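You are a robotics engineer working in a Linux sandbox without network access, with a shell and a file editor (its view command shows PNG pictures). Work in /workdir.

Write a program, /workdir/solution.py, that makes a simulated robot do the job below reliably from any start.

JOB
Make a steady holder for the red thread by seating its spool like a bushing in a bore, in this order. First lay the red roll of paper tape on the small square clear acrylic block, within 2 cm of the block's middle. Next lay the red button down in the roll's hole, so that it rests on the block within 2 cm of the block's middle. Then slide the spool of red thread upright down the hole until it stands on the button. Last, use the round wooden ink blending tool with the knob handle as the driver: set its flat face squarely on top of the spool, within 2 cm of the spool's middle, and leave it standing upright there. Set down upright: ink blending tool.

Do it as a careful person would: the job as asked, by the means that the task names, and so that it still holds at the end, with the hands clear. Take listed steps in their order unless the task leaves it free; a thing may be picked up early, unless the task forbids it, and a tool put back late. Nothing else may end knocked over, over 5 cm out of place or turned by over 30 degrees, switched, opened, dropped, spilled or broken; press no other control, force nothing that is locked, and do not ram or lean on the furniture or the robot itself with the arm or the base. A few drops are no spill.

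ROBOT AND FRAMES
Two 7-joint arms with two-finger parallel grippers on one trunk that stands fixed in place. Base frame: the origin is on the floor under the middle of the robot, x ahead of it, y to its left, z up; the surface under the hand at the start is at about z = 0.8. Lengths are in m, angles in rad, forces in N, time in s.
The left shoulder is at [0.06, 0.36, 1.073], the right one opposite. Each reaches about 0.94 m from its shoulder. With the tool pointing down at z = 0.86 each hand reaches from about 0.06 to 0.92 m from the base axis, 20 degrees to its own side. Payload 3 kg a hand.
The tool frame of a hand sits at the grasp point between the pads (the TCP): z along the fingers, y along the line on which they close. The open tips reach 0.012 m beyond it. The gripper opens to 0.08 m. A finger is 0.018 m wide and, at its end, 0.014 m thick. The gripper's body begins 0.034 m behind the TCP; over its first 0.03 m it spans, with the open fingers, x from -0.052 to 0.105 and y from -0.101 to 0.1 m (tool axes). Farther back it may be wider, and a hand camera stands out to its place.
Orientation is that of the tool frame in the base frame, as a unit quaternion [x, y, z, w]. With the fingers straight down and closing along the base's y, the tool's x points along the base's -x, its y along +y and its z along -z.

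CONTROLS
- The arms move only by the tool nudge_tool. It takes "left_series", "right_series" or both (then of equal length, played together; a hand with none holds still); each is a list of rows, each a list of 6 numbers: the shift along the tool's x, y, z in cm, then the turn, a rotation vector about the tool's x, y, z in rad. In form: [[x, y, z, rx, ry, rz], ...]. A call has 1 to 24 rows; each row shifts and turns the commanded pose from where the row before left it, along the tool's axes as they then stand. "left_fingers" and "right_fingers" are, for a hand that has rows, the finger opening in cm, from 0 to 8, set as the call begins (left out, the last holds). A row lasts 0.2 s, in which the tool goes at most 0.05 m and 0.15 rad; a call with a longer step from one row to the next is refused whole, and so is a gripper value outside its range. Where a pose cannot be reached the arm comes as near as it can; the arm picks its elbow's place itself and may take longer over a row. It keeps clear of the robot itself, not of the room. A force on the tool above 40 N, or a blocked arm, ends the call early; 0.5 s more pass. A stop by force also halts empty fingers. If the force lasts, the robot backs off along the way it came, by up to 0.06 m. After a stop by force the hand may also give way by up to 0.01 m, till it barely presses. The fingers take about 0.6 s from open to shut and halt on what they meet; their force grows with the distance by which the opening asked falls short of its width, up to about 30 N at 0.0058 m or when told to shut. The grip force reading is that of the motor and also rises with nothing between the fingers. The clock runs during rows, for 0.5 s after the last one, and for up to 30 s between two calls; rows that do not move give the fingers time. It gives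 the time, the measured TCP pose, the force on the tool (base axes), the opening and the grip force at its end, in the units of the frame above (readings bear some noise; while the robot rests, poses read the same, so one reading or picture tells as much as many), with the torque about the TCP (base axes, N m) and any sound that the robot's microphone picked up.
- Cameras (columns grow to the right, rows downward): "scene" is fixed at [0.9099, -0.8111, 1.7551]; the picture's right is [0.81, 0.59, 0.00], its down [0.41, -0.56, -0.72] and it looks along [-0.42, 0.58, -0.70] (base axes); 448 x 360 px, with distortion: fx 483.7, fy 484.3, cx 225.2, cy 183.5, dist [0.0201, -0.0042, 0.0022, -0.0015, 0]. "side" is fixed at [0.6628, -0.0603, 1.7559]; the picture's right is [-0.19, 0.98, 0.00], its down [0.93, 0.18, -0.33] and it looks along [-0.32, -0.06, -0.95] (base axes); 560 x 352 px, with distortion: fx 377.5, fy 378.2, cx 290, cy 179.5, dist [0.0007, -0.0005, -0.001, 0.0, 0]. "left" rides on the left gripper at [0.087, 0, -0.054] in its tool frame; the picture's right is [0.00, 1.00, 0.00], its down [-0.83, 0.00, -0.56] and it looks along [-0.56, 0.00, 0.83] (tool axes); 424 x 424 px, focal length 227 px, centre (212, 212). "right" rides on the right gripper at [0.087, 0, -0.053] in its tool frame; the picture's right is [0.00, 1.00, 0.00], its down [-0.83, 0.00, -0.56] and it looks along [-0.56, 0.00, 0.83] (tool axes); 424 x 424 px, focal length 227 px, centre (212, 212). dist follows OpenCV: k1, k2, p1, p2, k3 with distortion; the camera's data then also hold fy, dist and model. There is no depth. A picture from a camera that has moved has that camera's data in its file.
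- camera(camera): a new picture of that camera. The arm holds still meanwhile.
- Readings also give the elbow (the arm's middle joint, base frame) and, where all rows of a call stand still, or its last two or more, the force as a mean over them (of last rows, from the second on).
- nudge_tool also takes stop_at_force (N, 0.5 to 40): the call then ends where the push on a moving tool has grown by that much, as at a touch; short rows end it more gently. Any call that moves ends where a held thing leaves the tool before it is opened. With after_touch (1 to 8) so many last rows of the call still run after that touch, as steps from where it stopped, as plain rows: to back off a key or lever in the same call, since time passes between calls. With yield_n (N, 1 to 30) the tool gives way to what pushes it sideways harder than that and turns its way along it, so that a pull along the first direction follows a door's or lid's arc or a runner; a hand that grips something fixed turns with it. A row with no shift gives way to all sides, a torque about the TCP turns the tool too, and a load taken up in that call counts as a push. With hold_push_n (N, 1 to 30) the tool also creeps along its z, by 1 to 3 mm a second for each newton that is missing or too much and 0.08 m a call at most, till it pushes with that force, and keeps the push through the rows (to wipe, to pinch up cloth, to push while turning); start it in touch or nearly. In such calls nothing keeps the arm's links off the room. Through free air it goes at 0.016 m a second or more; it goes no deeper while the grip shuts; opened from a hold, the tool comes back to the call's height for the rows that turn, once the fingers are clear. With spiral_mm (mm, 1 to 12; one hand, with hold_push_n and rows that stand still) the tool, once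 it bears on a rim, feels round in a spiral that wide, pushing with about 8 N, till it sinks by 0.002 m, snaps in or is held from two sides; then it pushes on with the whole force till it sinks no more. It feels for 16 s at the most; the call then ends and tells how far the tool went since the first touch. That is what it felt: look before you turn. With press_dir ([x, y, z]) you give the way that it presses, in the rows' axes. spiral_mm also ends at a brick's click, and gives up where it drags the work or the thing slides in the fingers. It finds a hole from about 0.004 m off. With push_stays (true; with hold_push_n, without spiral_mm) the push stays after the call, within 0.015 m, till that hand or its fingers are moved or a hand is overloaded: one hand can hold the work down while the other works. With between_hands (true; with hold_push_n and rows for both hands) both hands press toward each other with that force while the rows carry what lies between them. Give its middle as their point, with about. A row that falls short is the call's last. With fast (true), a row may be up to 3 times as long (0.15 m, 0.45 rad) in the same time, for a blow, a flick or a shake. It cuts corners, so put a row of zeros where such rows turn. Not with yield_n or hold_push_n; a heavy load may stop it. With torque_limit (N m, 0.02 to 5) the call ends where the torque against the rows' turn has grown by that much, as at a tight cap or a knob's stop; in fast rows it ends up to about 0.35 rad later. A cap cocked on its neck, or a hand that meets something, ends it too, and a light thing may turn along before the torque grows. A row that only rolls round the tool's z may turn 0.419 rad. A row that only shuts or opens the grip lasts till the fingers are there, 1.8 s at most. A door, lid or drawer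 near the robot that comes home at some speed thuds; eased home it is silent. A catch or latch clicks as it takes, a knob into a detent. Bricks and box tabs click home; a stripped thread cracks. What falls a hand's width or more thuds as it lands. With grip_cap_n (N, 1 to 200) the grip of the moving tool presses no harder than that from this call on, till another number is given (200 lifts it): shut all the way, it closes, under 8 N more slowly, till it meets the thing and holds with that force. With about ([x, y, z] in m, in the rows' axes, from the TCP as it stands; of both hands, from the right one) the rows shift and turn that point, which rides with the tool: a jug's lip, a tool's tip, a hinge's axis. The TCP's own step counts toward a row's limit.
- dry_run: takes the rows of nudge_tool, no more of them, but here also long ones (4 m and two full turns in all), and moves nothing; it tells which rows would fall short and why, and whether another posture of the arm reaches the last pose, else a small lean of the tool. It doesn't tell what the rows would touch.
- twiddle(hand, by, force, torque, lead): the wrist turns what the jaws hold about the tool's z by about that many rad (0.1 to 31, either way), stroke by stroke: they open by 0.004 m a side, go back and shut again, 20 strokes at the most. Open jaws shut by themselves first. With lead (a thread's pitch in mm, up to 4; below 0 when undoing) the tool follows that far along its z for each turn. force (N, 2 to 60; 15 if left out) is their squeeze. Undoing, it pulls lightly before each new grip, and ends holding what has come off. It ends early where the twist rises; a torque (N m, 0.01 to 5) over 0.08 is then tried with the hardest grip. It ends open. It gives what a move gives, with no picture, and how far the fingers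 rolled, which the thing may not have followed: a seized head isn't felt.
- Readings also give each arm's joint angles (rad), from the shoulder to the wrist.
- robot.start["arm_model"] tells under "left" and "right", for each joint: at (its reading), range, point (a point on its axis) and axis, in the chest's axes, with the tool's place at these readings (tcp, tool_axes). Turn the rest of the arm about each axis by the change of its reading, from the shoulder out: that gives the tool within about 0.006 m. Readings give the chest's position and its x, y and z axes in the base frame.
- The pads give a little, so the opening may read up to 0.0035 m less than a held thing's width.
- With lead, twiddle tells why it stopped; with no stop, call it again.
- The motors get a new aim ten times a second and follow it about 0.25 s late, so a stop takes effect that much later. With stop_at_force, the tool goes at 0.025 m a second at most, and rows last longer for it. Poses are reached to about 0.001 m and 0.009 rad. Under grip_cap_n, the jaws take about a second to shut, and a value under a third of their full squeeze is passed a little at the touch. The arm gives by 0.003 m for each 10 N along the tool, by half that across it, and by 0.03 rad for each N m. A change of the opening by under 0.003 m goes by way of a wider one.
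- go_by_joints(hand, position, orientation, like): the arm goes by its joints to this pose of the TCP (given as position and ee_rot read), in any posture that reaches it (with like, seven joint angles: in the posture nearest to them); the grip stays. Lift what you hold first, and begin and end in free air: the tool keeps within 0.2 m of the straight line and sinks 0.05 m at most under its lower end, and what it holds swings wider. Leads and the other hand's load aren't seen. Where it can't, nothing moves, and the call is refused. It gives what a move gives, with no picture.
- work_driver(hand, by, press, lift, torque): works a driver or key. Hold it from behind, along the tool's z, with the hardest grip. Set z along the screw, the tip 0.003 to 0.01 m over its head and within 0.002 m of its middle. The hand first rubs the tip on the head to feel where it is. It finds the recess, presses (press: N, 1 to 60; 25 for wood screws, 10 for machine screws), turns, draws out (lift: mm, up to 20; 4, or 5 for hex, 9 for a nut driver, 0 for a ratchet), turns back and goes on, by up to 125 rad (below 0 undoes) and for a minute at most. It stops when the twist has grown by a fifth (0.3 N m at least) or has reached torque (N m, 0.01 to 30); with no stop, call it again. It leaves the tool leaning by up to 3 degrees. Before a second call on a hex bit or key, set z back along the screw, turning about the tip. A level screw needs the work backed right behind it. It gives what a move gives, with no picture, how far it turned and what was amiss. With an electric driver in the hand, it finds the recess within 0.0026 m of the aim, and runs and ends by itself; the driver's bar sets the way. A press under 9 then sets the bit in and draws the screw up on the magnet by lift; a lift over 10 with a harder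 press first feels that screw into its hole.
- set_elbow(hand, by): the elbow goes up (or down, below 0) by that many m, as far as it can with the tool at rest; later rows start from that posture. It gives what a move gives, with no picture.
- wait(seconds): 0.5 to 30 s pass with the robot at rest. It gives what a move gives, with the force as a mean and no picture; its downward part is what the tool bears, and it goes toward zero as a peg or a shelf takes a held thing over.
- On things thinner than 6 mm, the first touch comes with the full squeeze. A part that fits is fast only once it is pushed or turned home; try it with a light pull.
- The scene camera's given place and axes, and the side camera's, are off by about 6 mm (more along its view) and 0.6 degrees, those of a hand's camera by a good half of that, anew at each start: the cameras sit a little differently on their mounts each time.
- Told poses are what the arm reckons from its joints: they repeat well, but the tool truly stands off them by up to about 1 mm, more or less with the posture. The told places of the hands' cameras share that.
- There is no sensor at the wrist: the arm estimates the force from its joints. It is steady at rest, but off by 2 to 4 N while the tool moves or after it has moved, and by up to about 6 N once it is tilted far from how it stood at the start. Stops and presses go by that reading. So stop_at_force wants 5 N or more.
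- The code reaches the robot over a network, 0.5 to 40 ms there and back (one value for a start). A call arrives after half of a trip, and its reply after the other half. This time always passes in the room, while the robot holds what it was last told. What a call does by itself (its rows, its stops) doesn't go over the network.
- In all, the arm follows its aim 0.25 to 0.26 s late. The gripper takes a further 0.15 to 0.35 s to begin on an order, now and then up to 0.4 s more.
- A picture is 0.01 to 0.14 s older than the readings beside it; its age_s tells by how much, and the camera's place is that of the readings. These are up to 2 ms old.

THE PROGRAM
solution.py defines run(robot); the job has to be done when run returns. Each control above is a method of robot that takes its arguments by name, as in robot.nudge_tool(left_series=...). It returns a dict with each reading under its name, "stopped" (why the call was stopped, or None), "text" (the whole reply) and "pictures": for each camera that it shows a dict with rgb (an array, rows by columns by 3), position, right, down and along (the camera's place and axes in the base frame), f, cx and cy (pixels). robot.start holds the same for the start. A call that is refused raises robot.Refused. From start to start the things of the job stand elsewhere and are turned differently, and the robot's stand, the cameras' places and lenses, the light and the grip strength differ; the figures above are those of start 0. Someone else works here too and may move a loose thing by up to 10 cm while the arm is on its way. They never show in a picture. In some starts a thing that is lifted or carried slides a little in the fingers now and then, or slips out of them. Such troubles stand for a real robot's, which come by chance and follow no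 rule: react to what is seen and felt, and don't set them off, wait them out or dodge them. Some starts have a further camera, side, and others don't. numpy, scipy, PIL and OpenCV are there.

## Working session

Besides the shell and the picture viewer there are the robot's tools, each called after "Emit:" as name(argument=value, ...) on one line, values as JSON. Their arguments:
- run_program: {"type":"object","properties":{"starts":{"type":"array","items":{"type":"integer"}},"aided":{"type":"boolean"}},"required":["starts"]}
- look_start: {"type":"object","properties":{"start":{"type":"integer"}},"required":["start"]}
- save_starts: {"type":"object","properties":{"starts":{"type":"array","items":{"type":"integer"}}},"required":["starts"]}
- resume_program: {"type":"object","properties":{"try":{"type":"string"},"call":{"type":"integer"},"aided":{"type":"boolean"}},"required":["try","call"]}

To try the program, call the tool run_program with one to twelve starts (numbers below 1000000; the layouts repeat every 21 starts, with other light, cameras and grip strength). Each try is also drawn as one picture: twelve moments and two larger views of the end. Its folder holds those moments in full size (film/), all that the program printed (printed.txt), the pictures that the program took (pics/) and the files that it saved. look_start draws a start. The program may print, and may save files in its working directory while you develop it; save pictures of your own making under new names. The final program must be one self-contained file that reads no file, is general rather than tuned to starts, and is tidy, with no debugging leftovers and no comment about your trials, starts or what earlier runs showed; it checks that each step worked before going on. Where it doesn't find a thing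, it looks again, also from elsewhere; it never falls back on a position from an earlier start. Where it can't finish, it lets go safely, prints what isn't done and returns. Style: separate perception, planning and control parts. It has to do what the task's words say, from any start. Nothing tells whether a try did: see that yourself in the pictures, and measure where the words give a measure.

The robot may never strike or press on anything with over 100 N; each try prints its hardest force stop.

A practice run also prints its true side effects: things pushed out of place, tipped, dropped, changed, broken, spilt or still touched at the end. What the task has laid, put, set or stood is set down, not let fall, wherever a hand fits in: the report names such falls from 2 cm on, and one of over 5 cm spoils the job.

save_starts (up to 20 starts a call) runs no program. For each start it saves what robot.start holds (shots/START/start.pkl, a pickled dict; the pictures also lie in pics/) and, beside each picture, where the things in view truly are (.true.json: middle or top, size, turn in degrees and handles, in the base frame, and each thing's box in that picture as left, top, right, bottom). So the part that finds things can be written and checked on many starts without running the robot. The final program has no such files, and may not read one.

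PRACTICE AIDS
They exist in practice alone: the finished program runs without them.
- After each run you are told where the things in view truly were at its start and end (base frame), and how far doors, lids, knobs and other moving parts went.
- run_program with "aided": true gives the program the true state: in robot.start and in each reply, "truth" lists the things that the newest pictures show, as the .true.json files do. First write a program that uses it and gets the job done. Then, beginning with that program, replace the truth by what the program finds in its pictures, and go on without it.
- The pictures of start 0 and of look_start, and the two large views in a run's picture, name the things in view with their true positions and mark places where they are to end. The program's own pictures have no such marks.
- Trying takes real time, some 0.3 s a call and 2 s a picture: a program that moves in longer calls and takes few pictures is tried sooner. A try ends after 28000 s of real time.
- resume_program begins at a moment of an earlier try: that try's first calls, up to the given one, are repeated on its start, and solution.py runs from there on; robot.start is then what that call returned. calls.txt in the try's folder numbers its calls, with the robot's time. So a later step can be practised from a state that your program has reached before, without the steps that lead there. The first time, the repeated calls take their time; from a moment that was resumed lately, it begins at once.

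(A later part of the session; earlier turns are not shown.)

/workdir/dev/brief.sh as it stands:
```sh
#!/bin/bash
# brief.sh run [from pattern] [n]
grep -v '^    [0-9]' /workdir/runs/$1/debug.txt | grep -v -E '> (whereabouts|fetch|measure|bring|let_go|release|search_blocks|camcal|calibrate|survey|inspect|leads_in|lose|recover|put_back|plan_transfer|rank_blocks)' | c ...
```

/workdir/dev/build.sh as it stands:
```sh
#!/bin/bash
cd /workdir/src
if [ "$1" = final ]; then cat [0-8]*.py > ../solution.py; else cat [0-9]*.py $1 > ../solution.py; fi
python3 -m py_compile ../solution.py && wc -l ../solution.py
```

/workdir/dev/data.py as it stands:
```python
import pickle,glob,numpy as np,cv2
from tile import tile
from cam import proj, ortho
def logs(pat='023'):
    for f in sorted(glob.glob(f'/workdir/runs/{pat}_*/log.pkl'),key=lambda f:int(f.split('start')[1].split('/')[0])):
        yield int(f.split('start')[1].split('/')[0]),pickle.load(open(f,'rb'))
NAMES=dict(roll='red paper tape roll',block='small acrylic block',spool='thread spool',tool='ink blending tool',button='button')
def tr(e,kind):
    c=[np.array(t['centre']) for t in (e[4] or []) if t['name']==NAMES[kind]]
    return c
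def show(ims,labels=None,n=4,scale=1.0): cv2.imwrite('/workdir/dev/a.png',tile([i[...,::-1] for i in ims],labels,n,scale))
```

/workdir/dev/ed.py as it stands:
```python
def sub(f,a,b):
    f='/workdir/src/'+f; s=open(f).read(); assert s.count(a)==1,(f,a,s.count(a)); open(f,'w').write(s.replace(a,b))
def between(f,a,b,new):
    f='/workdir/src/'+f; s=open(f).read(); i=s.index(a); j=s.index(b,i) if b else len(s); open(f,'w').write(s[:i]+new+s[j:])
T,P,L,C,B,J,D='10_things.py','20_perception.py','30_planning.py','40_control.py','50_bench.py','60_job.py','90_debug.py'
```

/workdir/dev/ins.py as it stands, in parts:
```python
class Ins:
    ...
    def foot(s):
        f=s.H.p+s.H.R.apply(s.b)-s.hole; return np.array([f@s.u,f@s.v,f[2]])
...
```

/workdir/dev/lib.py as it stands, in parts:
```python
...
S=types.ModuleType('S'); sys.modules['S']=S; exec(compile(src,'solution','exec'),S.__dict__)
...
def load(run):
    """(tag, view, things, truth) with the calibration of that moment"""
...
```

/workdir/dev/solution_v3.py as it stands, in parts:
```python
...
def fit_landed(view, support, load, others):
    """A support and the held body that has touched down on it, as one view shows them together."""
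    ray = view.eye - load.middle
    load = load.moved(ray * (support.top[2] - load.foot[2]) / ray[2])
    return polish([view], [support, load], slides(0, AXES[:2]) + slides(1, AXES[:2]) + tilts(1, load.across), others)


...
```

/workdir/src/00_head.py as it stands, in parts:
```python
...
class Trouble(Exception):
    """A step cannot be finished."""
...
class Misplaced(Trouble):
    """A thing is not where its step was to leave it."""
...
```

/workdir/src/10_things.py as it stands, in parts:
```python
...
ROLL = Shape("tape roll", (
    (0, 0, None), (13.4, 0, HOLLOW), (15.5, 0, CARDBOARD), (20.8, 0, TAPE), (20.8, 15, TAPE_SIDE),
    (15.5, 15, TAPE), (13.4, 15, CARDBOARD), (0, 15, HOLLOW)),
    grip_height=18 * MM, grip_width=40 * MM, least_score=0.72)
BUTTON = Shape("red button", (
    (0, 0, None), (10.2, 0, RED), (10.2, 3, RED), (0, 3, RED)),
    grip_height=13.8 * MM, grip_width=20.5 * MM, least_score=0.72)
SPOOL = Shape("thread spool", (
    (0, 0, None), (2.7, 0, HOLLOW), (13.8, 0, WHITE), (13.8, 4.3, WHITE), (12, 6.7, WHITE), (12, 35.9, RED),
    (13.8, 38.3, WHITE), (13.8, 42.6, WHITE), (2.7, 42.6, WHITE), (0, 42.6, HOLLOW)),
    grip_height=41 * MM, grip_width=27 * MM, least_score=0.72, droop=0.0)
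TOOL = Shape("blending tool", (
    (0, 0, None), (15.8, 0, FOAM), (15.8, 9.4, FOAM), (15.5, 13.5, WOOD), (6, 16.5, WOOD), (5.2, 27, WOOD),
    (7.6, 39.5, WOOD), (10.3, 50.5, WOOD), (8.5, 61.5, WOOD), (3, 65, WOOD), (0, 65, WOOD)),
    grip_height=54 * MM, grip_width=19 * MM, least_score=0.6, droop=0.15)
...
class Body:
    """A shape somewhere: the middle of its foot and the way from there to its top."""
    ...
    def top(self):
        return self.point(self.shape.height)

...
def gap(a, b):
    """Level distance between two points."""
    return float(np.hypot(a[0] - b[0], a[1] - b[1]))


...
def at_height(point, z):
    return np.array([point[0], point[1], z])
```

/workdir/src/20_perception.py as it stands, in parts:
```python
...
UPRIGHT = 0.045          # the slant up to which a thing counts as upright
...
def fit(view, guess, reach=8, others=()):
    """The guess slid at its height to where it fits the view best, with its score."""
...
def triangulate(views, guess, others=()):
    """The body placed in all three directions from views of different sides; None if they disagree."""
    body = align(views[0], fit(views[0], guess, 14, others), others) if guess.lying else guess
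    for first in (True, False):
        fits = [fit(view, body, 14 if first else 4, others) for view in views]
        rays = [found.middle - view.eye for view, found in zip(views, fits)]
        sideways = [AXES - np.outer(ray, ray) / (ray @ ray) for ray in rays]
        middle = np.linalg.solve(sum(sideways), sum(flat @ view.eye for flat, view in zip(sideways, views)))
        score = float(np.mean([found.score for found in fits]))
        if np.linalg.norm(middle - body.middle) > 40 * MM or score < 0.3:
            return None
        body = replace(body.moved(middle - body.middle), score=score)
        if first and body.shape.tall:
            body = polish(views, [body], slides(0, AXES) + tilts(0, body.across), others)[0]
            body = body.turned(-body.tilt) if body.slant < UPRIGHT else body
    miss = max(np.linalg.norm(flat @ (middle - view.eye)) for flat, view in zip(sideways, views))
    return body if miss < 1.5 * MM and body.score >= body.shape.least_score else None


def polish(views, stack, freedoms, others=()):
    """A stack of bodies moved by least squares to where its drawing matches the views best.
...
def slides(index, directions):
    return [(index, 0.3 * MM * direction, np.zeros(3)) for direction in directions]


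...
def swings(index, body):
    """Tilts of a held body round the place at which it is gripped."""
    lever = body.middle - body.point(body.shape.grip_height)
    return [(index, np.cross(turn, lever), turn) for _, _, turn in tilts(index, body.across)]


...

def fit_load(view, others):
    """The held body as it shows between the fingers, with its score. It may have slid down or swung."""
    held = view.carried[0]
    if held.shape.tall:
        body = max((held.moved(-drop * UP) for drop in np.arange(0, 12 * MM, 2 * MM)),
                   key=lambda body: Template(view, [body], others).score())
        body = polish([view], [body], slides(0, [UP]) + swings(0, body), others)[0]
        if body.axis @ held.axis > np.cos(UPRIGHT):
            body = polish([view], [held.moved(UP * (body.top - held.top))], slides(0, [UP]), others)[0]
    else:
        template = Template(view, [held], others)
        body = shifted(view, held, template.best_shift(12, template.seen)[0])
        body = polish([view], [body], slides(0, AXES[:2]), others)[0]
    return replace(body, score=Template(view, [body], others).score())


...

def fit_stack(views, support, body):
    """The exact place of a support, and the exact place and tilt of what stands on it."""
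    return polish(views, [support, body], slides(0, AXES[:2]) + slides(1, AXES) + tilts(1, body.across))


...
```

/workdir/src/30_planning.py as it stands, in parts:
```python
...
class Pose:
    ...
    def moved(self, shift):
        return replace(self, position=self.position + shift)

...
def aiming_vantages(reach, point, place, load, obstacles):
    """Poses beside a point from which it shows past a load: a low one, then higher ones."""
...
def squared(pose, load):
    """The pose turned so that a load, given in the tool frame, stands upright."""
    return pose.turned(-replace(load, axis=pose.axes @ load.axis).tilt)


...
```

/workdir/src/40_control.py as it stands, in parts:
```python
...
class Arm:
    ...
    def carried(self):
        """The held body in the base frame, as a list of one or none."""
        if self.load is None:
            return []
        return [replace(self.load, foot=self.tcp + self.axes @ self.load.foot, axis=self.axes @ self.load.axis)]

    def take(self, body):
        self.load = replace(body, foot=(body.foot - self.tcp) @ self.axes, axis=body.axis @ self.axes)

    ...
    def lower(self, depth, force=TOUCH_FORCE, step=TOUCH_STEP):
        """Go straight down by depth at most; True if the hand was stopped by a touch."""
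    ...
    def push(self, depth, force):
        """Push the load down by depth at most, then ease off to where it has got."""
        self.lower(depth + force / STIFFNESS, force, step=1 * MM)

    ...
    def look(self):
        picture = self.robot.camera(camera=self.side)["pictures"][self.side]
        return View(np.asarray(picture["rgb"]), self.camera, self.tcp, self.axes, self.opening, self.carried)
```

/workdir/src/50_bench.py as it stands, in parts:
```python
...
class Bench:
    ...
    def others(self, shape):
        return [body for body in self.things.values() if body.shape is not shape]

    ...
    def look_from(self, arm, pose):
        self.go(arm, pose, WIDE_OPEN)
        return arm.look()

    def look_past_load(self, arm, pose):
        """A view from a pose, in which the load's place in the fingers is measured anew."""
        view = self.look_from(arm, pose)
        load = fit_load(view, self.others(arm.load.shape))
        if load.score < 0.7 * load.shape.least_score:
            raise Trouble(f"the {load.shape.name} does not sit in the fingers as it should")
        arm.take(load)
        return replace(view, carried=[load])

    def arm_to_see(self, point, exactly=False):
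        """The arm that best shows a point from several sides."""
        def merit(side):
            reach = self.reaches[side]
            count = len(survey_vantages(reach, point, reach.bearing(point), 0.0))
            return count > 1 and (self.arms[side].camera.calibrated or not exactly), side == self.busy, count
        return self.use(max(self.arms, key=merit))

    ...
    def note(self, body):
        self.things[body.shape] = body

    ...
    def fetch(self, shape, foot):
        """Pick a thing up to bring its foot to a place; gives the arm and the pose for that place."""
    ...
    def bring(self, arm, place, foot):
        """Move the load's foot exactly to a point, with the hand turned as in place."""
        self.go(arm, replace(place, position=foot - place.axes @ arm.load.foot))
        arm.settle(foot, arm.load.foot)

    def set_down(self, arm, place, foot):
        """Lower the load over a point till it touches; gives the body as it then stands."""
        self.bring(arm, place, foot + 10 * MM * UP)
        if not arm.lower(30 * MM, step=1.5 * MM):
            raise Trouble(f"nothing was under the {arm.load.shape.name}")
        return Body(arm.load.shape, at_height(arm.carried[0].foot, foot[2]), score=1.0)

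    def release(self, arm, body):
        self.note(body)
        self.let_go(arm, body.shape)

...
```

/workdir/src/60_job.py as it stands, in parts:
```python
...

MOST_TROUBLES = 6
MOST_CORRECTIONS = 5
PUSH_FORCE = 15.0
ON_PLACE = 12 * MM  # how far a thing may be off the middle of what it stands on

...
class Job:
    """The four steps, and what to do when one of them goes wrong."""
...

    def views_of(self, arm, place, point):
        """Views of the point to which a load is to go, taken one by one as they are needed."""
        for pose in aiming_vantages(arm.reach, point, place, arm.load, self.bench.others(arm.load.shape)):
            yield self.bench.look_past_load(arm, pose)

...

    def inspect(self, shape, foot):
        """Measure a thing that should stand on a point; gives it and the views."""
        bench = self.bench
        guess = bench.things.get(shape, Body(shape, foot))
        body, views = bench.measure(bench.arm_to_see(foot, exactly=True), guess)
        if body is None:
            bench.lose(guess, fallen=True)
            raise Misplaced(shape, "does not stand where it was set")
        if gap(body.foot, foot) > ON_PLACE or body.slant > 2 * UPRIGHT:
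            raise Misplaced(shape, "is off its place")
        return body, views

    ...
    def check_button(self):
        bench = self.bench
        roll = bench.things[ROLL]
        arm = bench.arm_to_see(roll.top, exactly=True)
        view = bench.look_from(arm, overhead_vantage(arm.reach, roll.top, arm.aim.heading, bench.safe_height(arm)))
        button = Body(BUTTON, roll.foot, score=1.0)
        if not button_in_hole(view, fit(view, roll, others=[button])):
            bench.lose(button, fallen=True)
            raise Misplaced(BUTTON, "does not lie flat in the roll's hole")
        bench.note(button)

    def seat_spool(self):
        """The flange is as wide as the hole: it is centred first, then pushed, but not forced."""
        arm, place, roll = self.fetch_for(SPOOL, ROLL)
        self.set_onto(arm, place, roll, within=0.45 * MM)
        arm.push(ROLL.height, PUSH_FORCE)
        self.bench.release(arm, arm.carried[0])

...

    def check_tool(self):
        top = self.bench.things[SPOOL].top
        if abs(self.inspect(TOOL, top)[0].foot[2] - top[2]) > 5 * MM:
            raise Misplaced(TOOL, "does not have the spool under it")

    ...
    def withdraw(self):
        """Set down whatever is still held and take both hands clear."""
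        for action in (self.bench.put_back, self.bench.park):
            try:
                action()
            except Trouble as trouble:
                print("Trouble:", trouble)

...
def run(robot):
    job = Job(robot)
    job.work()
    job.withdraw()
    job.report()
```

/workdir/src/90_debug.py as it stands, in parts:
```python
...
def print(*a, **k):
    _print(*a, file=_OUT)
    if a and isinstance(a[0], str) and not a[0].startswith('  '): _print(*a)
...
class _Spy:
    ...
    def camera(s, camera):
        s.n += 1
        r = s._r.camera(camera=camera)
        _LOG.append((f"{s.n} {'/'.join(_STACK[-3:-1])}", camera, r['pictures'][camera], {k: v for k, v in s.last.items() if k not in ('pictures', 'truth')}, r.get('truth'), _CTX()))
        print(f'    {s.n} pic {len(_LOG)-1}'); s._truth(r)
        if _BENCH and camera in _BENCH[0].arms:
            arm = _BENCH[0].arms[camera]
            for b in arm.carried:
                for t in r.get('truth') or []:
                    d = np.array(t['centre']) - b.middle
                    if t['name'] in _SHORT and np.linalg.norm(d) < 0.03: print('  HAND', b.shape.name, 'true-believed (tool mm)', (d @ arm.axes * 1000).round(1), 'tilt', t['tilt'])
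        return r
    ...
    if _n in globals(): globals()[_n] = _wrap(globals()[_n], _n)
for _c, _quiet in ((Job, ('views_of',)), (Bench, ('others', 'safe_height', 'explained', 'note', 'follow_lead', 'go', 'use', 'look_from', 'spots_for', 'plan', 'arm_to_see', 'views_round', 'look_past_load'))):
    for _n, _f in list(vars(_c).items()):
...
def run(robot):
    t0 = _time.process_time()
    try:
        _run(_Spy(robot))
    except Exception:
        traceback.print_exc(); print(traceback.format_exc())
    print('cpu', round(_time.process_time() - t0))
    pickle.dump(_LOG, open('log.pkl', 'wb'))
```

```bash
cd /workdir; dev/build.sh; cd dev; cat > t18.py <<'E'
from lib import *
for run in sys.argv[1:]:
    L=load(run); seen=set()
    for i,(tag,v,th,tr) in enumerate(L):
        if v.carried and 'fetch_for' in tag and v.carried[0].shape.tall and v.carried[0].shape.name not in seen:
            b=v.carried[0]; seen.add(b.shape.name); oth=[x for x in th.values() if x.shape is not b.shape]
            ray=b.middle-v.eye; ray/=np.linalg.norm(ray); y=v.tool_axes[:,1]; n=np.cross(y,ray); n/=np.linalg.norm(n)
            f=S.polish([v],[b],S.slides(0,[y,n]),oth)[0]; d=(f.middle-b.middle)*1000
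            g=S.polish([v],[f],S.slides(0,[y,n,ray]),oth)[0]; e=(g.middle-b.middle)*1000
            print(run,b.shape.name[-5:],'y,n',round(d@y,1),round(d@n,1),'| y,n,ray',round(e@y,1),round(e@n,1),round(e@ray,1),'cal',(v.camera.error*1000).round(1),'f',round(v.camera.focal))
E
python3 t18.py 033_start0 034_start7 034_start9 034_start10 034_start11 034_start12 034_start13; grep -h -E 'camcal|recognise' ../runs/034_start1[01]/debug.txt | cut -c1-120
```

```text
1718 ../solution.py
033_start0 spool y,n 0.1 0.1 | y,n,ray 0.1 0.0 -1.7 cal [ 1.4 -2.7 -0.2  7.1 -4.7 -0.7] f 227
033_start0  tool y,n 0.1 0.1 | y,n,ray 0.0 -0.0 -2.6 cal [ 1.4 -2.7 -0.2  7.1 -4.7 -0.7] f 227
034_start7 spool y,n 0.5 0.1 | y,n,ray 0.5 0.2 1.0 cal [ 0.1 -1.2  0.3  0.9 -1.9 -1.7] f 227
034_start7  tool y,n 1.4 -2.0 | y,n,ray 1.3 -2.7 -3.7 cal [ 0.1 -1.2  0.3  0.9 -1.9 -1.7] f 227
034_start9 spool y,n 0.0 -0.3 | y,n,ray 0.0 -0.3 0.2 cal [ 2.6  2.1 -6.6 -5.   1.1 -0.1] f 227
034_start9  tool y,n 0.3 -0.1 | y,n,ray 0.3 -0.1 -0.1 cal [ 2.6  2.1 -6.6 -5.   1.1 -0.1] f 227
034_start10 spool y,n 0.2 -1.1 | y,n,ray 0.2 -1.3 -2.1 cal [-2.8 -1.8  1.7 -3.5  3.6  7. ] f 227
034_start11 spool y,n -0.1 -0.5 | y,n,ray -0.0 -0.7 -2.3 cal [ 1.1  0.2  0.2 -1.6 -2.4 -0.9] f 227
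034_start11  tool y,n -0.2 -0.6 | y,n,ray -0.2 -1.6 -7.5 cal [ 1.1  0.2  0.2 -1.6 -2.4 -0.9] f 227
034_start12 spool y,n -0.1 2.5 | y,n,ray -0.2 2.6 1.1 cal [-2.8  2.3 -1.7  0.3  0.9 -1.1] f 227
034_start12  tool y,n 0.3 -0.1 | y,n,ray 0.3 -0.2 -1.4 cal [-2.8  2.3 -1.7  0.3  0.9 -1.1] f 227
034_start13 spool y,n -0.1 3.9 | y,n,ray -0.2 4.2 2.9 cal [ 1.3  1.6 -1.8  1.3 -5.4 -2.2] f 227
  > recognise tape roll[310.2, -90.5, 800.0]s0.82 
  > recognise tape roll[314.0, -90.5, 800.0]s0.93 
  > recognise tape roll[313.6, -89.8, 800.0]s0.92 
  > recognise tape roll[313.7, -86.9, 800.0]s0.90 
  > recognise tape roll[313.3, -87.0, 800.0]s0.87 
  > recognise tape roll[310.4, -87.6, 800.0]s0.88 
  > camcal True [-2.9 -1.8  1.7 -3.6  4.3  6.9]
  > camcal True [-2.8 -1.8  1.7 -3.5  3.6  7. ]
  > recognise None 
  > recognise thread spool[632.5, 11.5, 829.7]ax[0.155, -0.666, 0.73]s0.72 
  > recognise None 
  > recognise thread spool[570.5, -90.2, 800.0]s0.74 
  > recognise None 
  > recognise None 
  > recognise thread spool[570.5, -87.5, 800.0]s0.76 
  > recognise None 
  > recognise thread spool[572.0, -94.9, 800.0]s0.84 
  > recognise thread spool[570.3, -88.2, 800.0]s0.74 
  > recognise None 
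  > recognise thread spool[570.5, -89.5, 800.0]s0.78 
  > recognise None 
  > recognise thread spool[570.1, -86.1, 800.0]s0.75 
  > recognise None 
  > recognise tape roll[452.7, -151.0, 800.0]s0.83 
  > recognise tape roll[452.3, -151.7, 800.0]s0.97 
  > recognise tape roll[452.2, -152.0, 800.0]s0.94 
  > recognise tape roll[452.6, -152.9, 800.0]s0.96 
  > recognise tape roll[453.0, -152.7, 800.0]s0.89 
  > recognise tape roll[453.9, -152.3, 800.0]s0.92 
  > camcal True [ 1.   0.2  0.2 -1.5 -2.4 -1. ]
  > camcal True [ 1.1  0.2  0.2 -1.6 -2.4 -0.9]
```

```bash
cd /workdir; dev/brief.sh 034_start10 'check_spool the thread' 44 | cut -c1-140 | grep -v HAND
```

```text
  !! check_spool the thread spool does not stand upright in the middle of the roll's hole
  !! go_on the thread spool does not stand upright in the middle of the roll's hole
Trouble: the thread spool does not stand upright in the middle of the roll's hole
  > take_stock None 
  > triangulate thread spool[615.2, -8.7, 829.0]ax[0.022, 0.047, 0.999]s0.99 
  > reach_down True 
  > grasp True 
      TRUE roll [ 0.616 -0.007  0.822] 0
      TRUE spool [ 0.582 -0.057  0.851] 1
  > fit_load thread spool[582.9, -56.4, 831.7]ax[-0.023, -0.013, 1.0]s0.97 
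  > set_down thread spool[615.9, -8.1, 827.5]s1.00 
      TRUE roll [ 0.616 -0.008  0.822] 1
      TRUE block [ 0.613 -0.008  0.809] 1
      TRUE spool [ 0.615 -0.009  0.85 ] 1
  > fit_landed [tape roll[615.9, -8.5, 812.5]s0.85, thread spool[614.6, -9.9, 827.5]ax[-0.026, -0.043, 0.999]s0.97] 
  > set_down thread spool[616.2, -9.2, 827.5]s1.00 
      TRUE roll [ 0.616 -0.008  0.822] 0
      TRUE block [ 0.613 -0.008  0.809] 0
      TRUE spool [ 0.618 -0.007  0.851] 4
  > fit_landed [tape roll[615.9, -8.5, 812.5]s0.85, thread spool[616.0, -9.7, 827.5]ax[-0.009, -0.014, 1.0]s0.97] 
  > set_down thread spool[616.1, -8.5, 827.5]s1.00 
      TRUE spool [ 0.618 -0.005  0.852] 5
  > fit_landed [tape roll[615.9, -8.6, 812.5]s0.85, thread spool[615.9, -8.8, 827.5]ax[0.004, -0.005, 1.0]s0.97] 
  > set_onto None 
  > seat_spool None 
      TRUE roll [ 0.617 -0.008  0.822] 0
      TRUE block [ 0.614 -0.008  0.809] 0
      TRUE spool [ 0.579 -0.086  0.818] 90
  > triangulate thread spool[613.1, 11.0, 829.7]ax[0.155, -0.666, 0.73]s0.76 
  !! inspect the thread spool is off its place
  !! check_spool the thread spool is off its place
  !! go_on the thread spool is off its place
Trouble: the thread spool is off its place
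  > take_stock None 
  > recognise None 
  > recognise thread spool[632.5, 11.5, 829.7]ax[0.155, -0.666, 0.73]s0.72 
  > recognise None 
  > rank [thread spool[571.4, -85.6, 800.0]s0.68, thread spool[578.8, -106.8, 800.0]s0.61, thread spool[930.6, 81.1, 800.0]s0.55] 
```

```bash
cd /workdir; for s in 'tape roll' 'red button' 'thread spool' 'blending tool'; do echo $s; grep -h "> triangulate $s" runs/03[2-4]*/debug.txt | sed -E 's/.*s([01]\.[0-9]+) *$/\1/' | sort | uniq -c | awk '{printf "%s:%s ",$2,$1}'; echo; done; dev/brief.sh 034_start13 'check_spool the thread' 30 | cut -c1-140 | grep -v HAND;  dev/brief.sh 034_start11 'TRUE tool.*0.904' 30 | cut -c1-140 | grep -v HAND
```

```text
tape roll
0.82:1 0.85:1 0.90:10 0.91:8 0.92:6 0.93:4 
red button
0.73:1 0.92:2 0.96:2 0.97:3 0.98:2 
thread spool
0.73:1 0.76:1 0.83:2 0.84:1 0.92:1 0.95:1 0.98:8 0.99:20 
blending tool
0.74:1 0.76:1 0.79:1 0.83:2 0.85:1 0.95:1 0.97:1 0.98:4 
  !! check_spool the thread spool does not stand upright in the middle of the roll's hole
  !! go_on the thread spool does not stand upright in the middle of the roll's hole
Trouble: the thread spool does not stand upright in the middle of the roll's hole
  > take_stock None 
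  > triangulate thread spool[716.3, -58.2, 828.5]ax[-0.022, -0.077, 0.997]s0.99 
  > reach_down True 
  > grasp True 
      TRUE spool [ 0.691 -0.007  0.851] 3
  > fit_load thread spool[690.7, -8.1, 829.8]ax[-0.046, 0.1, 0.994]s0.99 
  > set_down thread spool[715.3, -58.3, 827.1]s1.00 
      TRUE btn [ 0.715 -0.061  0.816] 180
      TRUE spool [ 0.716 -0.06   0.85 ] 2
  > fit_landed [tape roll[715.5, -57.9, 812.1]s0.86, thread spool[715.4, -58.4, 827.2]ax[-0.023, 0.057, 0.998]s0.99] 
  > set_down thread spool[715.5, -57.8, 827.1]s1.00 
      TRUE roll [ 0.717 -0.06   0.822] 0
      TRUE spool [ 0.717 -0.06   0.85 ] 5
  > fit_landed [tape roll[715.5, -57.8, 812.1]s0.86, thread spool[715.3, -57.6, 827.1]ax[0.01, 0.015, 1.0]s0.99] 
  > set_onto None 
  > seat_spool None 
      TRUE roll [ 0.716 -0.059  0.822] 0
  > triangulate thread spool[715.8, -58.2, 828.5]ax[0.042, -0.067, 0.997]s0.99 
  > fit_stack [tape roll[716.5, -59.0, 813.2]s0.86, thread spool[715.8, -57.8, 828.7]ax[0.041, -0.081, 0.996]s0.99] 
  !! check_spool the thread spool does not stand upright in the middle of the roll's hole
  !! go_on the thread spool does not stand upright in the middle of the roll's hole
Trouble: the thread spool does not stand upright in the middle of the roll's hole
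  > take_stock None 
      TRUE tool [ 0.666 -0.012  0.904] 4
  > fit_landed [thread spool[667.7, -9.4, 828.8]ax[0.006, 0.02, 1.0]s0.98, blending tool[664.0, -14.6, 871.4]ax[-0.021, -0.061, 0.998]s0.85]
  > set_down blending tool[669.4, -7.5, 871.4]s1.00 
      TRUE roll [ 0.667 -0.01   0.822] 1
      TRUE block [ 0.664 -0.009  0.809] 1
      TRUE spool [ 0.668 -0.009  0.85 ] 7
      TRUE tool [ 0.672 -0.003  0.903] 7
  > fit_landed [thread spool[667.0, -10.4, 828.8]ax[0.006, 0.02, 1.0]s0.98, blending tool[670.6, -5.5, 871.4]ax[0.03, 0.053, 0.998]s0.85] 
  > set_down blending tool[667.2, -10.5, 871.4]s1.00 
      TRUE roll [ 0.667 -0.01   0.822] 0
      TRUE block [ 0.664 -0.009  0.809] 0
      TRUE tool [ 0.667 -0.01   0.905] 4
  > fit_landed [thread spool[668.3, -8.7, 828.8]ax[0.006, 0.02, 1.0]s0.98, blending tool[666.2, -12.2, 871.4]ax[-0.001, 0.007, 1.0]s0.85] 
  > set_down blending tool[668.7, -8.5, 871.4]s1.00 
      TRUE spool [ 0.668 -0.009  0.85 ] 6
      TRUE tool [ 0.67  -0.007  0.904] 4
  > fit_landed [thread spool[669.1, -8.1, 828.8]ax[0.006, 0.02, 1.0]s0.98, blending tool[668.7, -8.4, 871.4]s0.85] 
  > set_onto None 
  > stand_tool None 
      TRUE spool [ 0.668 -0.009  0.85 ] 7
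      TRUE tool [ 0.672 -0.004  0.903] 7
  > triangulate blending tool[670.1, -7.8, 871.6]ax[0.072, 0.108, 0.992]s0.98 
  !! inspect the blending tool is off its place
  !! check_tool the blending tool is off its place
  !! go_on the blending tool is off its place
Trouble: the blending tool is off its place
```

```bash
cd /workdir/dev; python3 - <<'E'
from ed import *
between(P,'def fit_load','def fit_stack','''def fit_landed(view, support, others):
    """A support and the held body that has touched down on it, as one view shows them together.

    The touch tells how far the body has slid down in the fingers, the picture how it has swung.
    """
    load = view.carried[0]
    load = load.moved(UP * (support.top - load.foot))
    return polish([view], [support, load], slides(0, AXES[:2]) + swings(1, load), others)


''')
sub(P,'''    return body if miss < 1.5 * MM and body.score >= body.shape.least_score else None''',
'''    at_rest = not 0.6 < body.slant < 1.2
    return body if at_rest and miss < 1.5 * MM and body.score >= body.shape.least_score else None''')
between(B,'    def look_past_load','    def arm_to_see','')
between(B,'    def set_down','    def release','''    def set_down(self, arm, place, foot, start=12 * MM):
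        """Lower the load over a point, from start above it, till it touches; gives it as it then stands."""
        self.bring(arm, place, foot + start * UP)
        if not arm.lower(start + 20 * MM, step=1.2 * MM):
            raise Trouble(f"nothing was under the {arm.load.shape.name}")
        return Body(arm.load.shape, at_height(arm.carried[0].foot, foot[2]), score=1.0)

''')
sub(J,'MOST_TROUBLES = 6\nMOST_CORRECTIONS = 5\nPUSH_FORCE = 15.0\n','MOST_TROUBLES = 14\nMOST_CORRECTIONS = 6\nPUSH_FORCE = 15.0\nCENTRED = 0.45 * MM  # how far the spool may be off the middle of the hole when it is pushed\n')
between(J,'    def views_of','    def inspect','''    def placed(self, shape):
        """A thing that an earlier step has placed."""
        if shape not in self.bench.things:
            raise Misplaced(shape, "has gone from its place")
        return self.bench.things[shape]

    def views_of(self, arm, place, point):
        """Views of the point to which a load is to go, taken one by one as they are needed."""
        for pose in aiming_vantages(arm.reach, point, place, arm.load, self.bench.others(arm.load.shape)):
            yield self.bench.look_from(arm, pose)

    def fetch_for(self, shape, support_shape):
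        """Bring a thing beside its support and see that again; gives the arm, its pose there and the support."""
        bench = self.bench
        arm, place = bench.fetch(shape, self.placed(support_shape).top)
        known = self.placed(support_shape)
        for view in self.views_of(arm, place, known.top):
            support = fit(view, known, 10, bench.others(support_shape))
            if support.score >= support_shape.least_score:
                bench.note(support)
                return arm, place, support
        raise Misplaced(support_shape, "is no longer in its place")

''')
between(J,'    def seat_spool','    def check_tool','''    def centre_spool(self, arm, place, roll):
        """Lower the spool onto the hole, and anew while a picture shows it off the middle; True once it is not."""
        bench = self.bench
        for attempt in range(MOST_CORRECTIONS):
            bench.set_down(arm, place, roll.top, 4 * MM if attempt else 12 * MM)
            if arm.carried[0].foot[2] < roll.top[2] - 6 * MM:
                return True
            roll, spool = fit_landed(arm.look(), roll, bench.others(ROLL))
            bench.note(roll)
            arm.take(spool)
            if spool.slant > 2 * UPRIGHT:
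                place = squared(place, arm.load)
            elif gap(spool.foot, roll.top) < CENTRED:
                return True
        return False

    def seat_spool(self):
        """The flange is as wide as the hole: it is centred first, then pushed, but not forced."""
        arm, place, roll = self.fetch_for(SPOOL, ROLL)
        if self.centre_spool(arm, place, roll):
            arm.push(ROLL.height, PUSH_FORCE)
        self.bench.release(arm, arm.carried[0])

    def check_spool(self):
        bench = self.bench
        spool, views = self.inspect(SPOOL, self.placed(ROLL).top)
        roll, spool = fit_stack(views, self.placed(ROLL), spool)
        bench.note(roll)
        bench.note(spool)
        if gap(spool.foot, roll.foot) > 1.2 * MM or spool.slant > UPRIGHT:
            raise Misplaced(SPOOL, "does not stand upright in the middle of the roll's hole")
        self.spool_gap = spool.foot[2] - roll.foot[2] - BUTTON.height

    def stand_tool(self):
        arm, place, spool = self.fetch_for(TOOL, SPOOL)
        self.bench.release(arm, self.bench.set_down(arm, place, spool.top))

''')
sub(J,'top = self.bench.things[SPOOL].top','top = self.placed(SPOOL).top')
sub(J,'        roll = bench.things[ROLL]\n','        roll = self.placed(ROLL)\n')
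sub(J,'''    job.work()
    job.withdraw()''','''    try:
        job.work()
    except Exception as error:  # whatever went wrong, the hands have to let go and clear
        print("Giving up:", repr(error))
    job.withdraw()''')
sub(D,'''    t0 = _time.process_time()
''','''    t0 = _time.process_time()
    _work = Job.work
    def work(s):
        try: _work(s)
        except Exception: print(traceback.format_exc()); raise
    Job.work = work
''')
sub(D,"if t['name'] in _SHORT and np.linalg.norm(d) < 0.03:","if t['name'] in _SHORT and np.linalg.norm(d) < 0.015:")
sub(D,"(Job, ('views_of',))","(Job, ('views_of', 'placed'))")
E
./build.sh
```

```text
1714 ../solution.py
```

Emit:
run_program(starts=[10,11,13,14], aided=true)

```text
start 10: the program ran to its end; ended at 1128 s after 703 calls; force stops 0; side effects: none; picture: runs/037_start10/film.png
truly, at the start (base frame, m): red paper tape roll middle [0.312, -0.089, 0.807], turned 141.0 degrees; small acrylic block middle [0.612, -0.008, 0.809], turned -75.0 degrees; button middle [0.375, -0.008, 0.802], turned -165.0 degrees; thread spool middle [0.413, 0.167, 0.821], turned -76.0 degrees; ink blending tool middle [0.42, 0.32, 0.832], turned 46.0 degrees; button middle [0.455, -0.2, 0.802], turned -90.0 degrees; large acrylic block middle [0.555, 0.275, 0.806], turned -82.0 degrees; white background card middle [0.57, 0.4, 0.8], turned -94.0 degrees; medium silver snowflake middle [0.627, 0.003, 0.804], turned -88.0 degrees; large silver snowflake middle [0.684, -0.034, 0.804], turned -33.0 degrees; white card panel middle [0.668, -0.005, 0.804], turned -129.0 degrees; grid paper pad middle [0.674, -0.011, 0.802], turned -90.0 degrees; teal sparkle pen middle [0.527, -0.364, 0.806],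 turned 92.0 degrees; cream note card middle [0.655, 0.275, 0.8], turned -87.0 degrees; silver sparkle pen middle [0.564, -0.368, 0.806], turned 95.0 degrees; small silver snowflake middle [0.669, 0.033, 0.804], turned -67.0 degrees
truly, at the end (base frame, m): red paper tape roll middle [0.623, -0.011, 0.822], turned 77.0 degrees; small acrylic block middle [0.619, -0.011, 0.809], turned -74.0 degrees; button middle [0.622, -0.012, 0.816], turned 122.0 degrees; thread spool middle [0.623, -0.011, 0.85], turned -26.0 degrees; ink blending tool middle [0.42, 0.32, 0.832], turned 46.0 degrees; art brush middle [0.515, 0.62, 0.805], turned -88.0 degrees; die press crank middle [0.647, -0.645, 0.926], turned to 0.0 degrees (shut 0.0, open 1440.0); gold glitter card middle [0.545, -0.63, 0.8], turned -86.0 degrees; medium snowflake die middle [0.545, -0.525, 0.8], turned -90.0 degrees; fine-tip glue bottle middle [0.455, -0.4, 0.812], turned -90.0 degrees; red square card middle [0.545, -0.735, 0.8], turned -93.0 degrees; glue nozzle middle [0.495, -0.4, 0.812], turned -90.0 degrees; teal pen cap middle [0.529, -0.42, 0.806], turned 92.0 degrees; silver pen cap middle [0.569, -0.424, 0.806], turned 95.0 degrees
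truly, parts that move: third advent drawer slides from 0 (shut) to 92 (open) mm: 0 at the start, 0 to 0 on the way, 0 at the end; star punch button slides from 0 (shut) to 8 (open) mm: -0 at the start, -0 to -0 on the way, -0 at the end; die press crank turns from 0 (shut) to 1440 (open) degrees: 0 at the start, 0 to 0 on the way, 0 at the end
Trouble: the thread spool is off its place
Trouble: the thread spool does not stand upright in the middle of the roll's hole
Trouble: the thread spool does not stand upright in the middle of the roll's hole
Trouble: the thread spool does not stand upright in the middle of the roll's hole
Trouble: the thread spool does not stand upright in the middle of the roll's hole
Trouble: the thread spool does not stand upright in the middle of the roll's hole
Trouble: the thread spool does not stand upright in the middle of the roll's hole
Trouble: the thread spool does not stand upright in the middle of the roll's hole
Trouble: the thread spool is off its place
Trouble: the thread spool does not stand upright in the middle of the roll's hole
Trouble: the thread spool is off its place
Trouble: the thread spool is off its place
Trouble: the thread spool is off its place
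Trouble: the thread spool is off its place
Not done: slide the spool into the roll's hole
Not done: stand the blending tool on the spool
cpu 65

start 11: the program ran to its end; ended at 366 s after 206 calls; force stops 0; side effects: none; picture: runs/037_start11/film.png
truly, at the start (base frame, m): red paper tape roll middle [0.453, -0.152, 0.807], turned 178.0 degrees; small acrylic block middle [0.662, -0.008, 0.809], turned -75.0 degrees; button middle [0.529, -0.237, 0.802], turned 15.0 degrees; thread spool middle [0.47, 0.342, 0.821], turned -110.0 degrees; ink blending tool middle [0.499, 0.271, 0.832], turned -133.0 degrees; wax picker middle [0.685, -0.347, 0.804], turned -3.0 degrees; button middle [0.505, -0.2, 0.802], turned -90.0 degrees; silver sparkle pen middle [0.614, -0.368, 0.806], turned 95.0 degrees; gold sparkle pen middle [0.651, -0.372, 0.806], turned 98.0 degrees; teal sparkle pen middle [0.577, -0.364, 0.806], turned 92.0 degrees; aqua snowflake middle [0.832, -0.178, 0.817], turned -77.0 degrees; large silver snowflake middle [0.734, -0.034, 0.804], turned -33.0 degrees; scratched cutting plate middle [0.851, -0.157, 0.814], turned -96.0 degrees; glue nozzle middle [0.545, -0.4, 0.812], turned -90.0 degrees; frosted base plate middle [0.852, -0.162, 0.807], turned -97.0 degrees; silver pen cap middle [0.619, -0.424, 0.806], turned 95.0 degrees
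truly, at the end (base frame, m): red paper tape roll middle [0.667, -0.012, 0.822], turned 109.0 degrees; small acrylic block middle [0.664, -0.009, 0.809], turned -74.0 degrees; button middle [0.668, -0.013, 0.816], turned -69.0 degrees; thread spool middle [0.667, -0.012, 0.85], turned 104.0 degrees; ink blending tool middle [0.666, -0.011, 0.904], turned 117.0 degrees; art brush middle [0.565, 0.62, 0.805], turned -88.0 degrees; fine-tip glue bottle middle [0.505, -0.4, 0.812], turned -90.0 degrees; gold glitter card middle [0.595, -0.63, 0.8], turned -86.0 degrees; die press crank middle [0.697, -0.645, 0.926], turned to 0.0 degrees (shut 0.0, open 1440.0); medium snowflake die middle [0.595, -0.525, 0.8], turned -90.0 degrees; red square card middle [0.595, -0.735, 0.8], turned -93.0 degrees; glue nozzle middle [0.545, -0.4, 0.812], turned -90.0 degrees; teal pen cap middle [0.579, -0.42, 0.806], turned 92.0 degrees
truly, parts that move: star punch button slides from 0 (shut) to 8 (open) mm: -0 at the start, -0 to -0 on the way, -0 at the end; die press crank turns from 0 (shut) to 1440 (open) degrees: 0 at the start, 0 to 0 on the way, 0 at the end
Trouble: the thread spool does not stand upright in the middle of the roll's hole
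Not done: the spool does not stand on the button: its flange stuck 12 mm above it under a push of 15 N
cpu 33

start 13: the program ran to its end; ended at 451 s after 240 calls; force stops 1, the hardest at 40 N; side effects: none; picture: runs/037_start13/film.png
truly, at the start (base frame, m): red paper tape roll middle [0.415, -0.08, 0.807], turned 54.0 degrees; small acrylic block middle [0.712, -0.058, 0.809], turned -75.0 degrees; button middle [0.368, -0.225, 0.802], turned 15.0 degrees; thread spool middle [0.477, 0.347, 0.821], turned 139.0 degrees; ink blending tool middle [0.449, 0.15, 0.832], turned 43.0 degrees; button middle [0.555, -0.25, 0.802], turned -90.0 degrees; medium silver snowflake middle [0.727, -0.048, 0.804], turned -88.0 degrees; white card panel middle [0.768, -0.055, 0.804], turned -129.0 degrees; grid paper pad middle [0.774, -0.061, 0.802], turned -90.0 degrees; small silver snowflake middle [0.769, -0.017, 0.804], turned -67.0 degrees; large silver snowflake middle [0.784, -0.084, 0.804], turned -33.0 degrees; large acrylic block middle [0.655, 0.225, 0.806], turned -82.0 degrees; white background card middle [0.67, 0.35, 0.8], turned -94.0 degrees; teal sparkle pen middle [0.627, -0.415, 0.806], turned 92.0 degrees; silver sparkle pen middle [0.664, -0.418, 0.806], turned 95.0 degrees; fine-tip glue bottle middle [0.555, -0.45, 0.812], turned -90.0 degrees
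truly, at the end (base frame, m): red paper tape roll middle [0.716, -0.061, 0.822], turned 130.0 degrees; small acrylic block middle [0.714, -0.058, 0.809], turned -75.0 degrees; thread spool middle [0.716, -0.06, 0.85], turned 110.0 degrees; ink blending tool middle [0.715, -0.06, 0.904], turned 105.0 degrees; fine-tip glue bottle middle [0.555, -0.45, 0.812], turned -90.0 degrees; art brush middle [0.615, 0.57, 0.805], turned -88.0 degrees; glue nozzle middle [0.595, -0.45, 0.812], turned -90.0 degrees
truly, parts that move: star punch button slides from 0 (shut) to 8 (open) mm: -0 at the start, -0 to -0 on the way, -0 at the end
Trouble: the thread spool is off its place
Not done: the spool does not stand on the button: its flange stuck 12 mm above it under a push of 15 N
cpu 38

start 14: the program ran to its end; ended at 319 s after 166 calls; force stops 0; side effects: none; picture: runs/037_start14/film.png
truly, at the start (base frame, m): red paper tape roll middle [0.37, -0.2, 0.807], turned -168.0 degrees; small acrylic block middle [0.612, -0.008, 0.809], turned -75.0 degrees; button middle [0.462, -0.336, 0.802], turned 15.0 degrees; thread spool middle [0.496, 0.062, 0.821], turned 2.0 degrees; ink blending tool middle [0.383, 0.068, 0.832], turned -7.0 degrees; small silver snowflake middle [0.669, 0.033, 0.804], turned -67.0 degrees; medium silver snowflake middle [0.627, 0.003, 0.804], turned -88.0 degrees; white card panel middle [0.668, -0.005, 0.804], turned -129.0 degrees; large acrylic block middle [0.555, 0.275, 0.806], turned -82.0 degrees; grid paper pad middle [0.674, -0.011, 0.802], turned -90.0 degrees; cream note card middle [0.655, 0.275, 0.8], turned -87.0 degrees; large silver snowflake middle [0.684, -0.034, 0.804], turned -33.0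 degrees; blue ink pad lid middle [0.755, 0.275, 0.812], turned -95.0 degrees; blue ink pad middle [0.755, 0.275, 0.807], turned -95.0 degrees; fine-tip glue bottle middle [0.455, -0.4, 0.812], turned -90.0 degrees; glue nozzle middle [0.495, -0.4, 0.812], turned -90.0 degrees
truly, at the end (base frame, m): red paper tape roll middle [0.614, -0.011, 0.822], turned 128.0 degrees; small acrylic block middle [0.613, -0.008, 0.809], turned -75.0 degrees; button middle [0.614, -0.01, 0.816], turned 133.0 degrees; thread spool middle [0.614, -0.011, 0.85], turned -10.0 degrees; ink blending tool middle [0.614, -0.012, 0.904], turned 61.0 degrees; art brush middle [0.515, 0.62, 0.805], turned -88.0 degrees; die press crank middle [0.647, -0.645, 0.926], turned to 0.0 degrees (shut 0.0, open 1440.0); gold glitter card middle [0.545, -0.63, 0.8], turned -86.0 degrees; medium snowflake die middle [0.545, -0.525, 0.8], turned -90.0 degrees; fine-tip glue bottle middle [0.455, -0.4, 0.812], turned -90.0 degrees; red square card middle [0.545, -0.735, 0.8], turned -93.0 degrees; glue nozzle middle [0.495, -0.4, 0.812], turned -90.0 degrees; teal pen cap middle [0.529, -0.42, 0.806], turned 92.0 degrees; powdered gift tag middle [0.6, 0.7, 0.8], turned -96.0 degrees; silver pen cap middle [0.569, -0.424, 0.806], turned 95.0 degrees
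truly, parts that move: third advent drawer slides from 0 (shut) to 92 (open) mm: 0 at the start, 0 to 0 on the way, 0 at the end; die press crank turns from 0 (shut) to 1440 (open) degrees: 0 at the start, 0 to 0 on the way, 0 at the end
Not done: the spool does not stand on the button: its flange stuck 12 mm above it under a push of 15 N
cpu 36
```

```bash
cd /workdir; cat > dev/sp.py <<'E'
import sys,re,glob,numpy as np
# digest of the spool seating: misses at each touch, state after
for run in sys.argv[1:]:
    f=glob.glob(f'/workdir/runs/{run}/debug.txt')[0]; print('==',run); line=''; tr={}; n=0
    for l in open(f):
        m=re.match(r'\s+TRUE (\w+) \[(.*)\] (\d+)',l)
        if m: tr[m.group(1)]=(np.array([float(x) for x in m.group(2).split()])*1000,int(m.group(3)))
        m=re.match(r'  > (fit_landed|fit_stack) \[tape roll\[(.*?)\].*thread spool\[(.*?)\](?:ax\[(.*?)\])?',l)
        if m:
            r,s=(np.array(eval(m.group(k))) for k in (2,3)); a=np.degrees(np.array(eval(m.group(4) or '0,0,1'))[:2])
            line+=f" {'|' if m.group(1)=='fit_landed' else '=> '}({s[0]-r[0]:.1f},{s[1]-r[1]:.1f}) a({a[0]:.0f},{a[1]:.0f}) T{tr['spool'][1]}/{tr['spool'][0][2]%10:.0f}"
            if m.group(1)=='fit_stack': print(line, 'rollz',r[2]); line=''
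        if 'push/lower' in l: line+=' PUSH'
        if 'inspect the thread' in l: print(line,'=> OFF',tr['spool']); line=''
E
python3 dev/sp.py 037_start10 037_start11 037_start13 037_start14 | cut -c1-250; grep 'limit at' runs/037_start13/debug.txt | cut -c1-150
```

```text
== 037_start10
 |(-0.3,-1.0) a(0,1) T0/0 |(-0.3,-0.6) a(1,2) T0/1 |(0.3,-0.9) a(1,2) T0/1 |(0.5,-0.6) a(1,2) T0/1 |(0.5,0.8) a(1,2) T0/1 |(0.5,-0.4) a(1,2) T0/1 => OFF (array([612., -12., 850.]), 15)
 |(0.8,-0.9) a(-3,-2) T5/0 |(0.4,-0.1) a(-3,-2) T5/0 PUSH => (1.0,0.2) a(-4,-2) T5/0 rollz 813.8
 |(0.2,-0.3) a(-2,-2) T4/0 PUSH => (0.8,0.1) a(-2,-2) T4/0 rollz 813.8
 |(0.3,-0.6) a(-2,-0) T3/0 |(0.2,-0.6) a(-2,0) T3/0 |(-0.9,0.2) a(-1,0) T3/1 |(0.8,-0.2) a(-1,0) T3/0 |(-0.6,0.0) a(-1,0) T3/1 |(0.1,-0.1) a(-1,0) T3/0 PUSH => (1.1,0.6) a(-4,-3) T6/0 rollz 813.8
 |(0.5,-0.9) a(-1,0) T2/0 |(0.2,-0.1) a(-1,0) T2/0 PUSH => (0.9,0.7) a(-3,-3) T5/0 rollz 813.8
 |(-0.2,-0.6) a(-0,-0) T1/0 |(-0.1,-0.5) a(-0,0) T1/0 |(-0.1,-0.4) a(-1,-0) T1/0 |(-0.3,-0.1) a(-0,0) T2/0 PUSH => (0.8,0.7) a(-2,-3) T4/0 rollz 813.8
 |(0.3,-1.8) a(-0,1) T1/1 |(0.2,-0.5) a(-1,0) T2/0 |(0.2,-0.5) a(-0,0) T2/0 |(0.1,-0.1) a(-1,-0) T2/0 PUSH => (0.8,0.8) a(-2,-3) T4/0 rollz 813.8
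 |(0.2,-0.9) a(-0,1) T1/0 |(0.6,-0.2) a(-0,1) T1/1 |(-0.1,-0.2) a(-0,1) T1/1 PUSH => (0.9,0.7) a(-2,-3) T4/0 rollz 813.8
 |(0.5,-1.9) a(-1,1) T2/1 |(0.2,0.0) a(-1,1) T2/1 PUSH => OFF (array([619., -11., 850.]), 8)
 |(0.0,-0.2) a(-1,-2) T3/0 PUSH => (0.7,0.5) a(-2,-2) T4/0 rollz 813.8
 |(0.1,-1.7) a(-1,2) T1/0 |(0.6,-1.0) a(-1,2) T1/0 |(-0.4,0.0) a(-0,2) T1/1 PUSH => OFF (array([619., -14., 850.]), 15)
 |(-0.6,-2.0) a(2,4) T3/1 |(-1.1,0.1) a(2,4) T2/1 |(0.2,-0.4) a(2,4) T2/1 |(0.6,0.3) a(2,4) T2/1 |(-0.3,0.2) a(2,4) T2/1 PUSH => OFF (array([591., -68., 825.]), 180)
 |(0.0,-2.2) a(-0,2) T179/1 |(0.5,-0.3) a(1,3) T179/1 |(-0.1,0.1) a(1,3) T179/1 PUSH => OFF (array([629., -51., 825.]), 1)
 |(-0.3,-1.0) a(0,1) T1/0 |(0.4,-0.8) a(0,2) T1/1 |(0.2,-0.7) a(0,2) T1/1 |(-0.5,0.1) a(1,2) T1/1 |(0.1,0.0) a(1,2) T1/1 PUSH => OFF (array([623., -11., 850.]), 8)
== 037_start11
 |(-0.3,-0.5) a(0,0) T0/0 |(-0.5,-0.1) a(1,1) T0/1 |(0.0,0.1) a(1,1) T0/1 PUSH => (0.2,1.2) a(-2,-4) T5/0 rollz 813.7
 |(-0.2,-0.6) a(-1,-0) T1/0 |(-0.1,-0.5) a(-1,-0) T1/0 |(-0.2,-0.6) a(-1,0) T1/0 |(0.3,-0.7) a(-0,1) T1/1 |(-0.6,-0.1) a(-0,0) T1/1 |(-0.1,-0.3) a(-0,0) T1/0 PUSH => (0.3,-0.1) a(-1,-0) T1/0 rollz 813.7
== 037_start13
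 |(-0.4,-0.7) a(-0,-1) T0/0 |(0.3,-0.4) a(0,0) T0/1 PUSH => OFF (array([714., -63., 850.]), 9)
 |(-0.9,1.8) a(-1,3) T6/2 |(0.9,-0.9) a(-1,5) T6/1 |(0.2,-0.7) a(-2,5) T6/0 |(-0.2,0.0) a(0,-1) T1/0 PUSH => (0.0,-0.8) a(-1,1) T2/0 rollz 814.1
== 037_start14
 |(-0.1,0.4) a(0,-1) T0/0 PUSH => (0.2,-0.1) a(0,0) T0/0 rollz 813.4
    99 reach_down/lower r rows 11 t 201.3 p [0.3679, -0.2248, 0.8124] F [-0.1, 1.6, 1.2] w 0.0361 stopped in row 8 (right hand): the force on the tool
```

```bash
cd /workdir; python3 - <<'E'
import re,glob,numpy as np
for f in sorted(glob.glob('runs/037*/debug.txt')):
    prev=None; out=[]
    for l in open(f):
        m=re.match(r'\s+\d+ (\S+) \w rows \d+ t \S+ p (\[.*?\]) F (\[.*?\])',l)
        if m:
            p=np.array(eval(m.group(2)))*1000
            if m.group(1)=='set_down/lower': out.append(np.r_[p-prev,eval(m.group(3))[2]])
            prev=p
    out=np.array(out); print(f,len(out),'mean',out.mean(0).round(2),'sd',out.std(0).round(2)); print(out[:9].round(1).tolist())
E
grep -m1 -A3 'set_down/lower' runs/037_start14/debug.txt | cut -c1-330
```

```text
runs/037_start10/debug.txt 48 mean [ 0.25 -0.25 -5.97  0.37] sd [0.31 0.39 3.47 0.7 ]
[[-0.2, 0.2, -10.4, 0.4], [0.0, 0.3, -11.8, 0.1], [0.0, -0.2, -3.2, -0.1], [0.2, -0.4, -3.8, -0.1], [0.3, -0.5, -3.1, -0.1], [1.2, 0.0, -3.6, 0.3], [0.0, -0.5, -3.7, -1.2], [0.1, -1.0, -10.7, -0.6], [0.3, -0.8, -4.4, 0.2]]
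runs/037_start11/debug.txt 11 mean [ 0.21 -0.25 -6.22  1.51] sd [0.31 0.35 3.7  0.5 ]
[[0.8, 0.2, -10.1, 2.0], [0.5, -0.4, -11.7, 1.1], [0.1, -0.2, -3.4, 0.6], [0.3, -0.2, -3.4, 1.4], [-0.1, -0.8, -11.7, 1.9], [0.0, -0.1, -3.5, 1.1], [0.1, -0.3, -4.1, 1.7], [0.5, -0.4, -3.0, 1.0], [0.2, -0.5, -3.2, 1.7]]
runs/037_start13/debug.txt 8 mean [ 0.2   0.11 -7.67  1.05] sd [0.25 0.3  3.95 0.54]
[[0.5, -0.3, -10.3, 1.9], [-0.2, 0.4, -12.0, 0.5], [0.2, -0.4, -2.9, 0.8], [0.4, 0.4, -11.8, 0.4], [0.4, 0.2, -5.1, 1.2], [0.3, 0.2, -3.7, 0.6], [-0.2, 0.0, -3.5, 1.2], [0.2, 0.4, -12.1, 1.8]]
runs/037_start14/debug.txt 3 mean [  0.57  -0.23 -11.43   0.47] sd [0.21 0.5  0.46 0.53]
[[0.3, -0.9, -10.8, 0.5], [0.6, 0.3, -11.9, -0.2], [0.8, -0.1, -11.6, 1.1]]
    48 set_down/lower l rows 24 t 107.2 p [0.6141, -0.0108, 0.8324] F [-0.3, -1.5, 0.5] w 0.0393 stopped in row 12 (left hand): the force on the tool changed by as much as was asked; the commanded pose now lies on the row's line, as far along as t
  > set_down tape roll[614.0, -11.0, 812.0]s1.00 
    49 let_go/set_opening l rows 1 t 108.3 p [0.6141, -0.0109, 0.8325] F [-0.2, -1.5, 0.0] w 0.0564 
    50 release/let_go l rows 5 t 109.8 p [0.6138, -0.01, 0.8902] F [-1.9, -1.5, -0.6] w 0.0564 
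```

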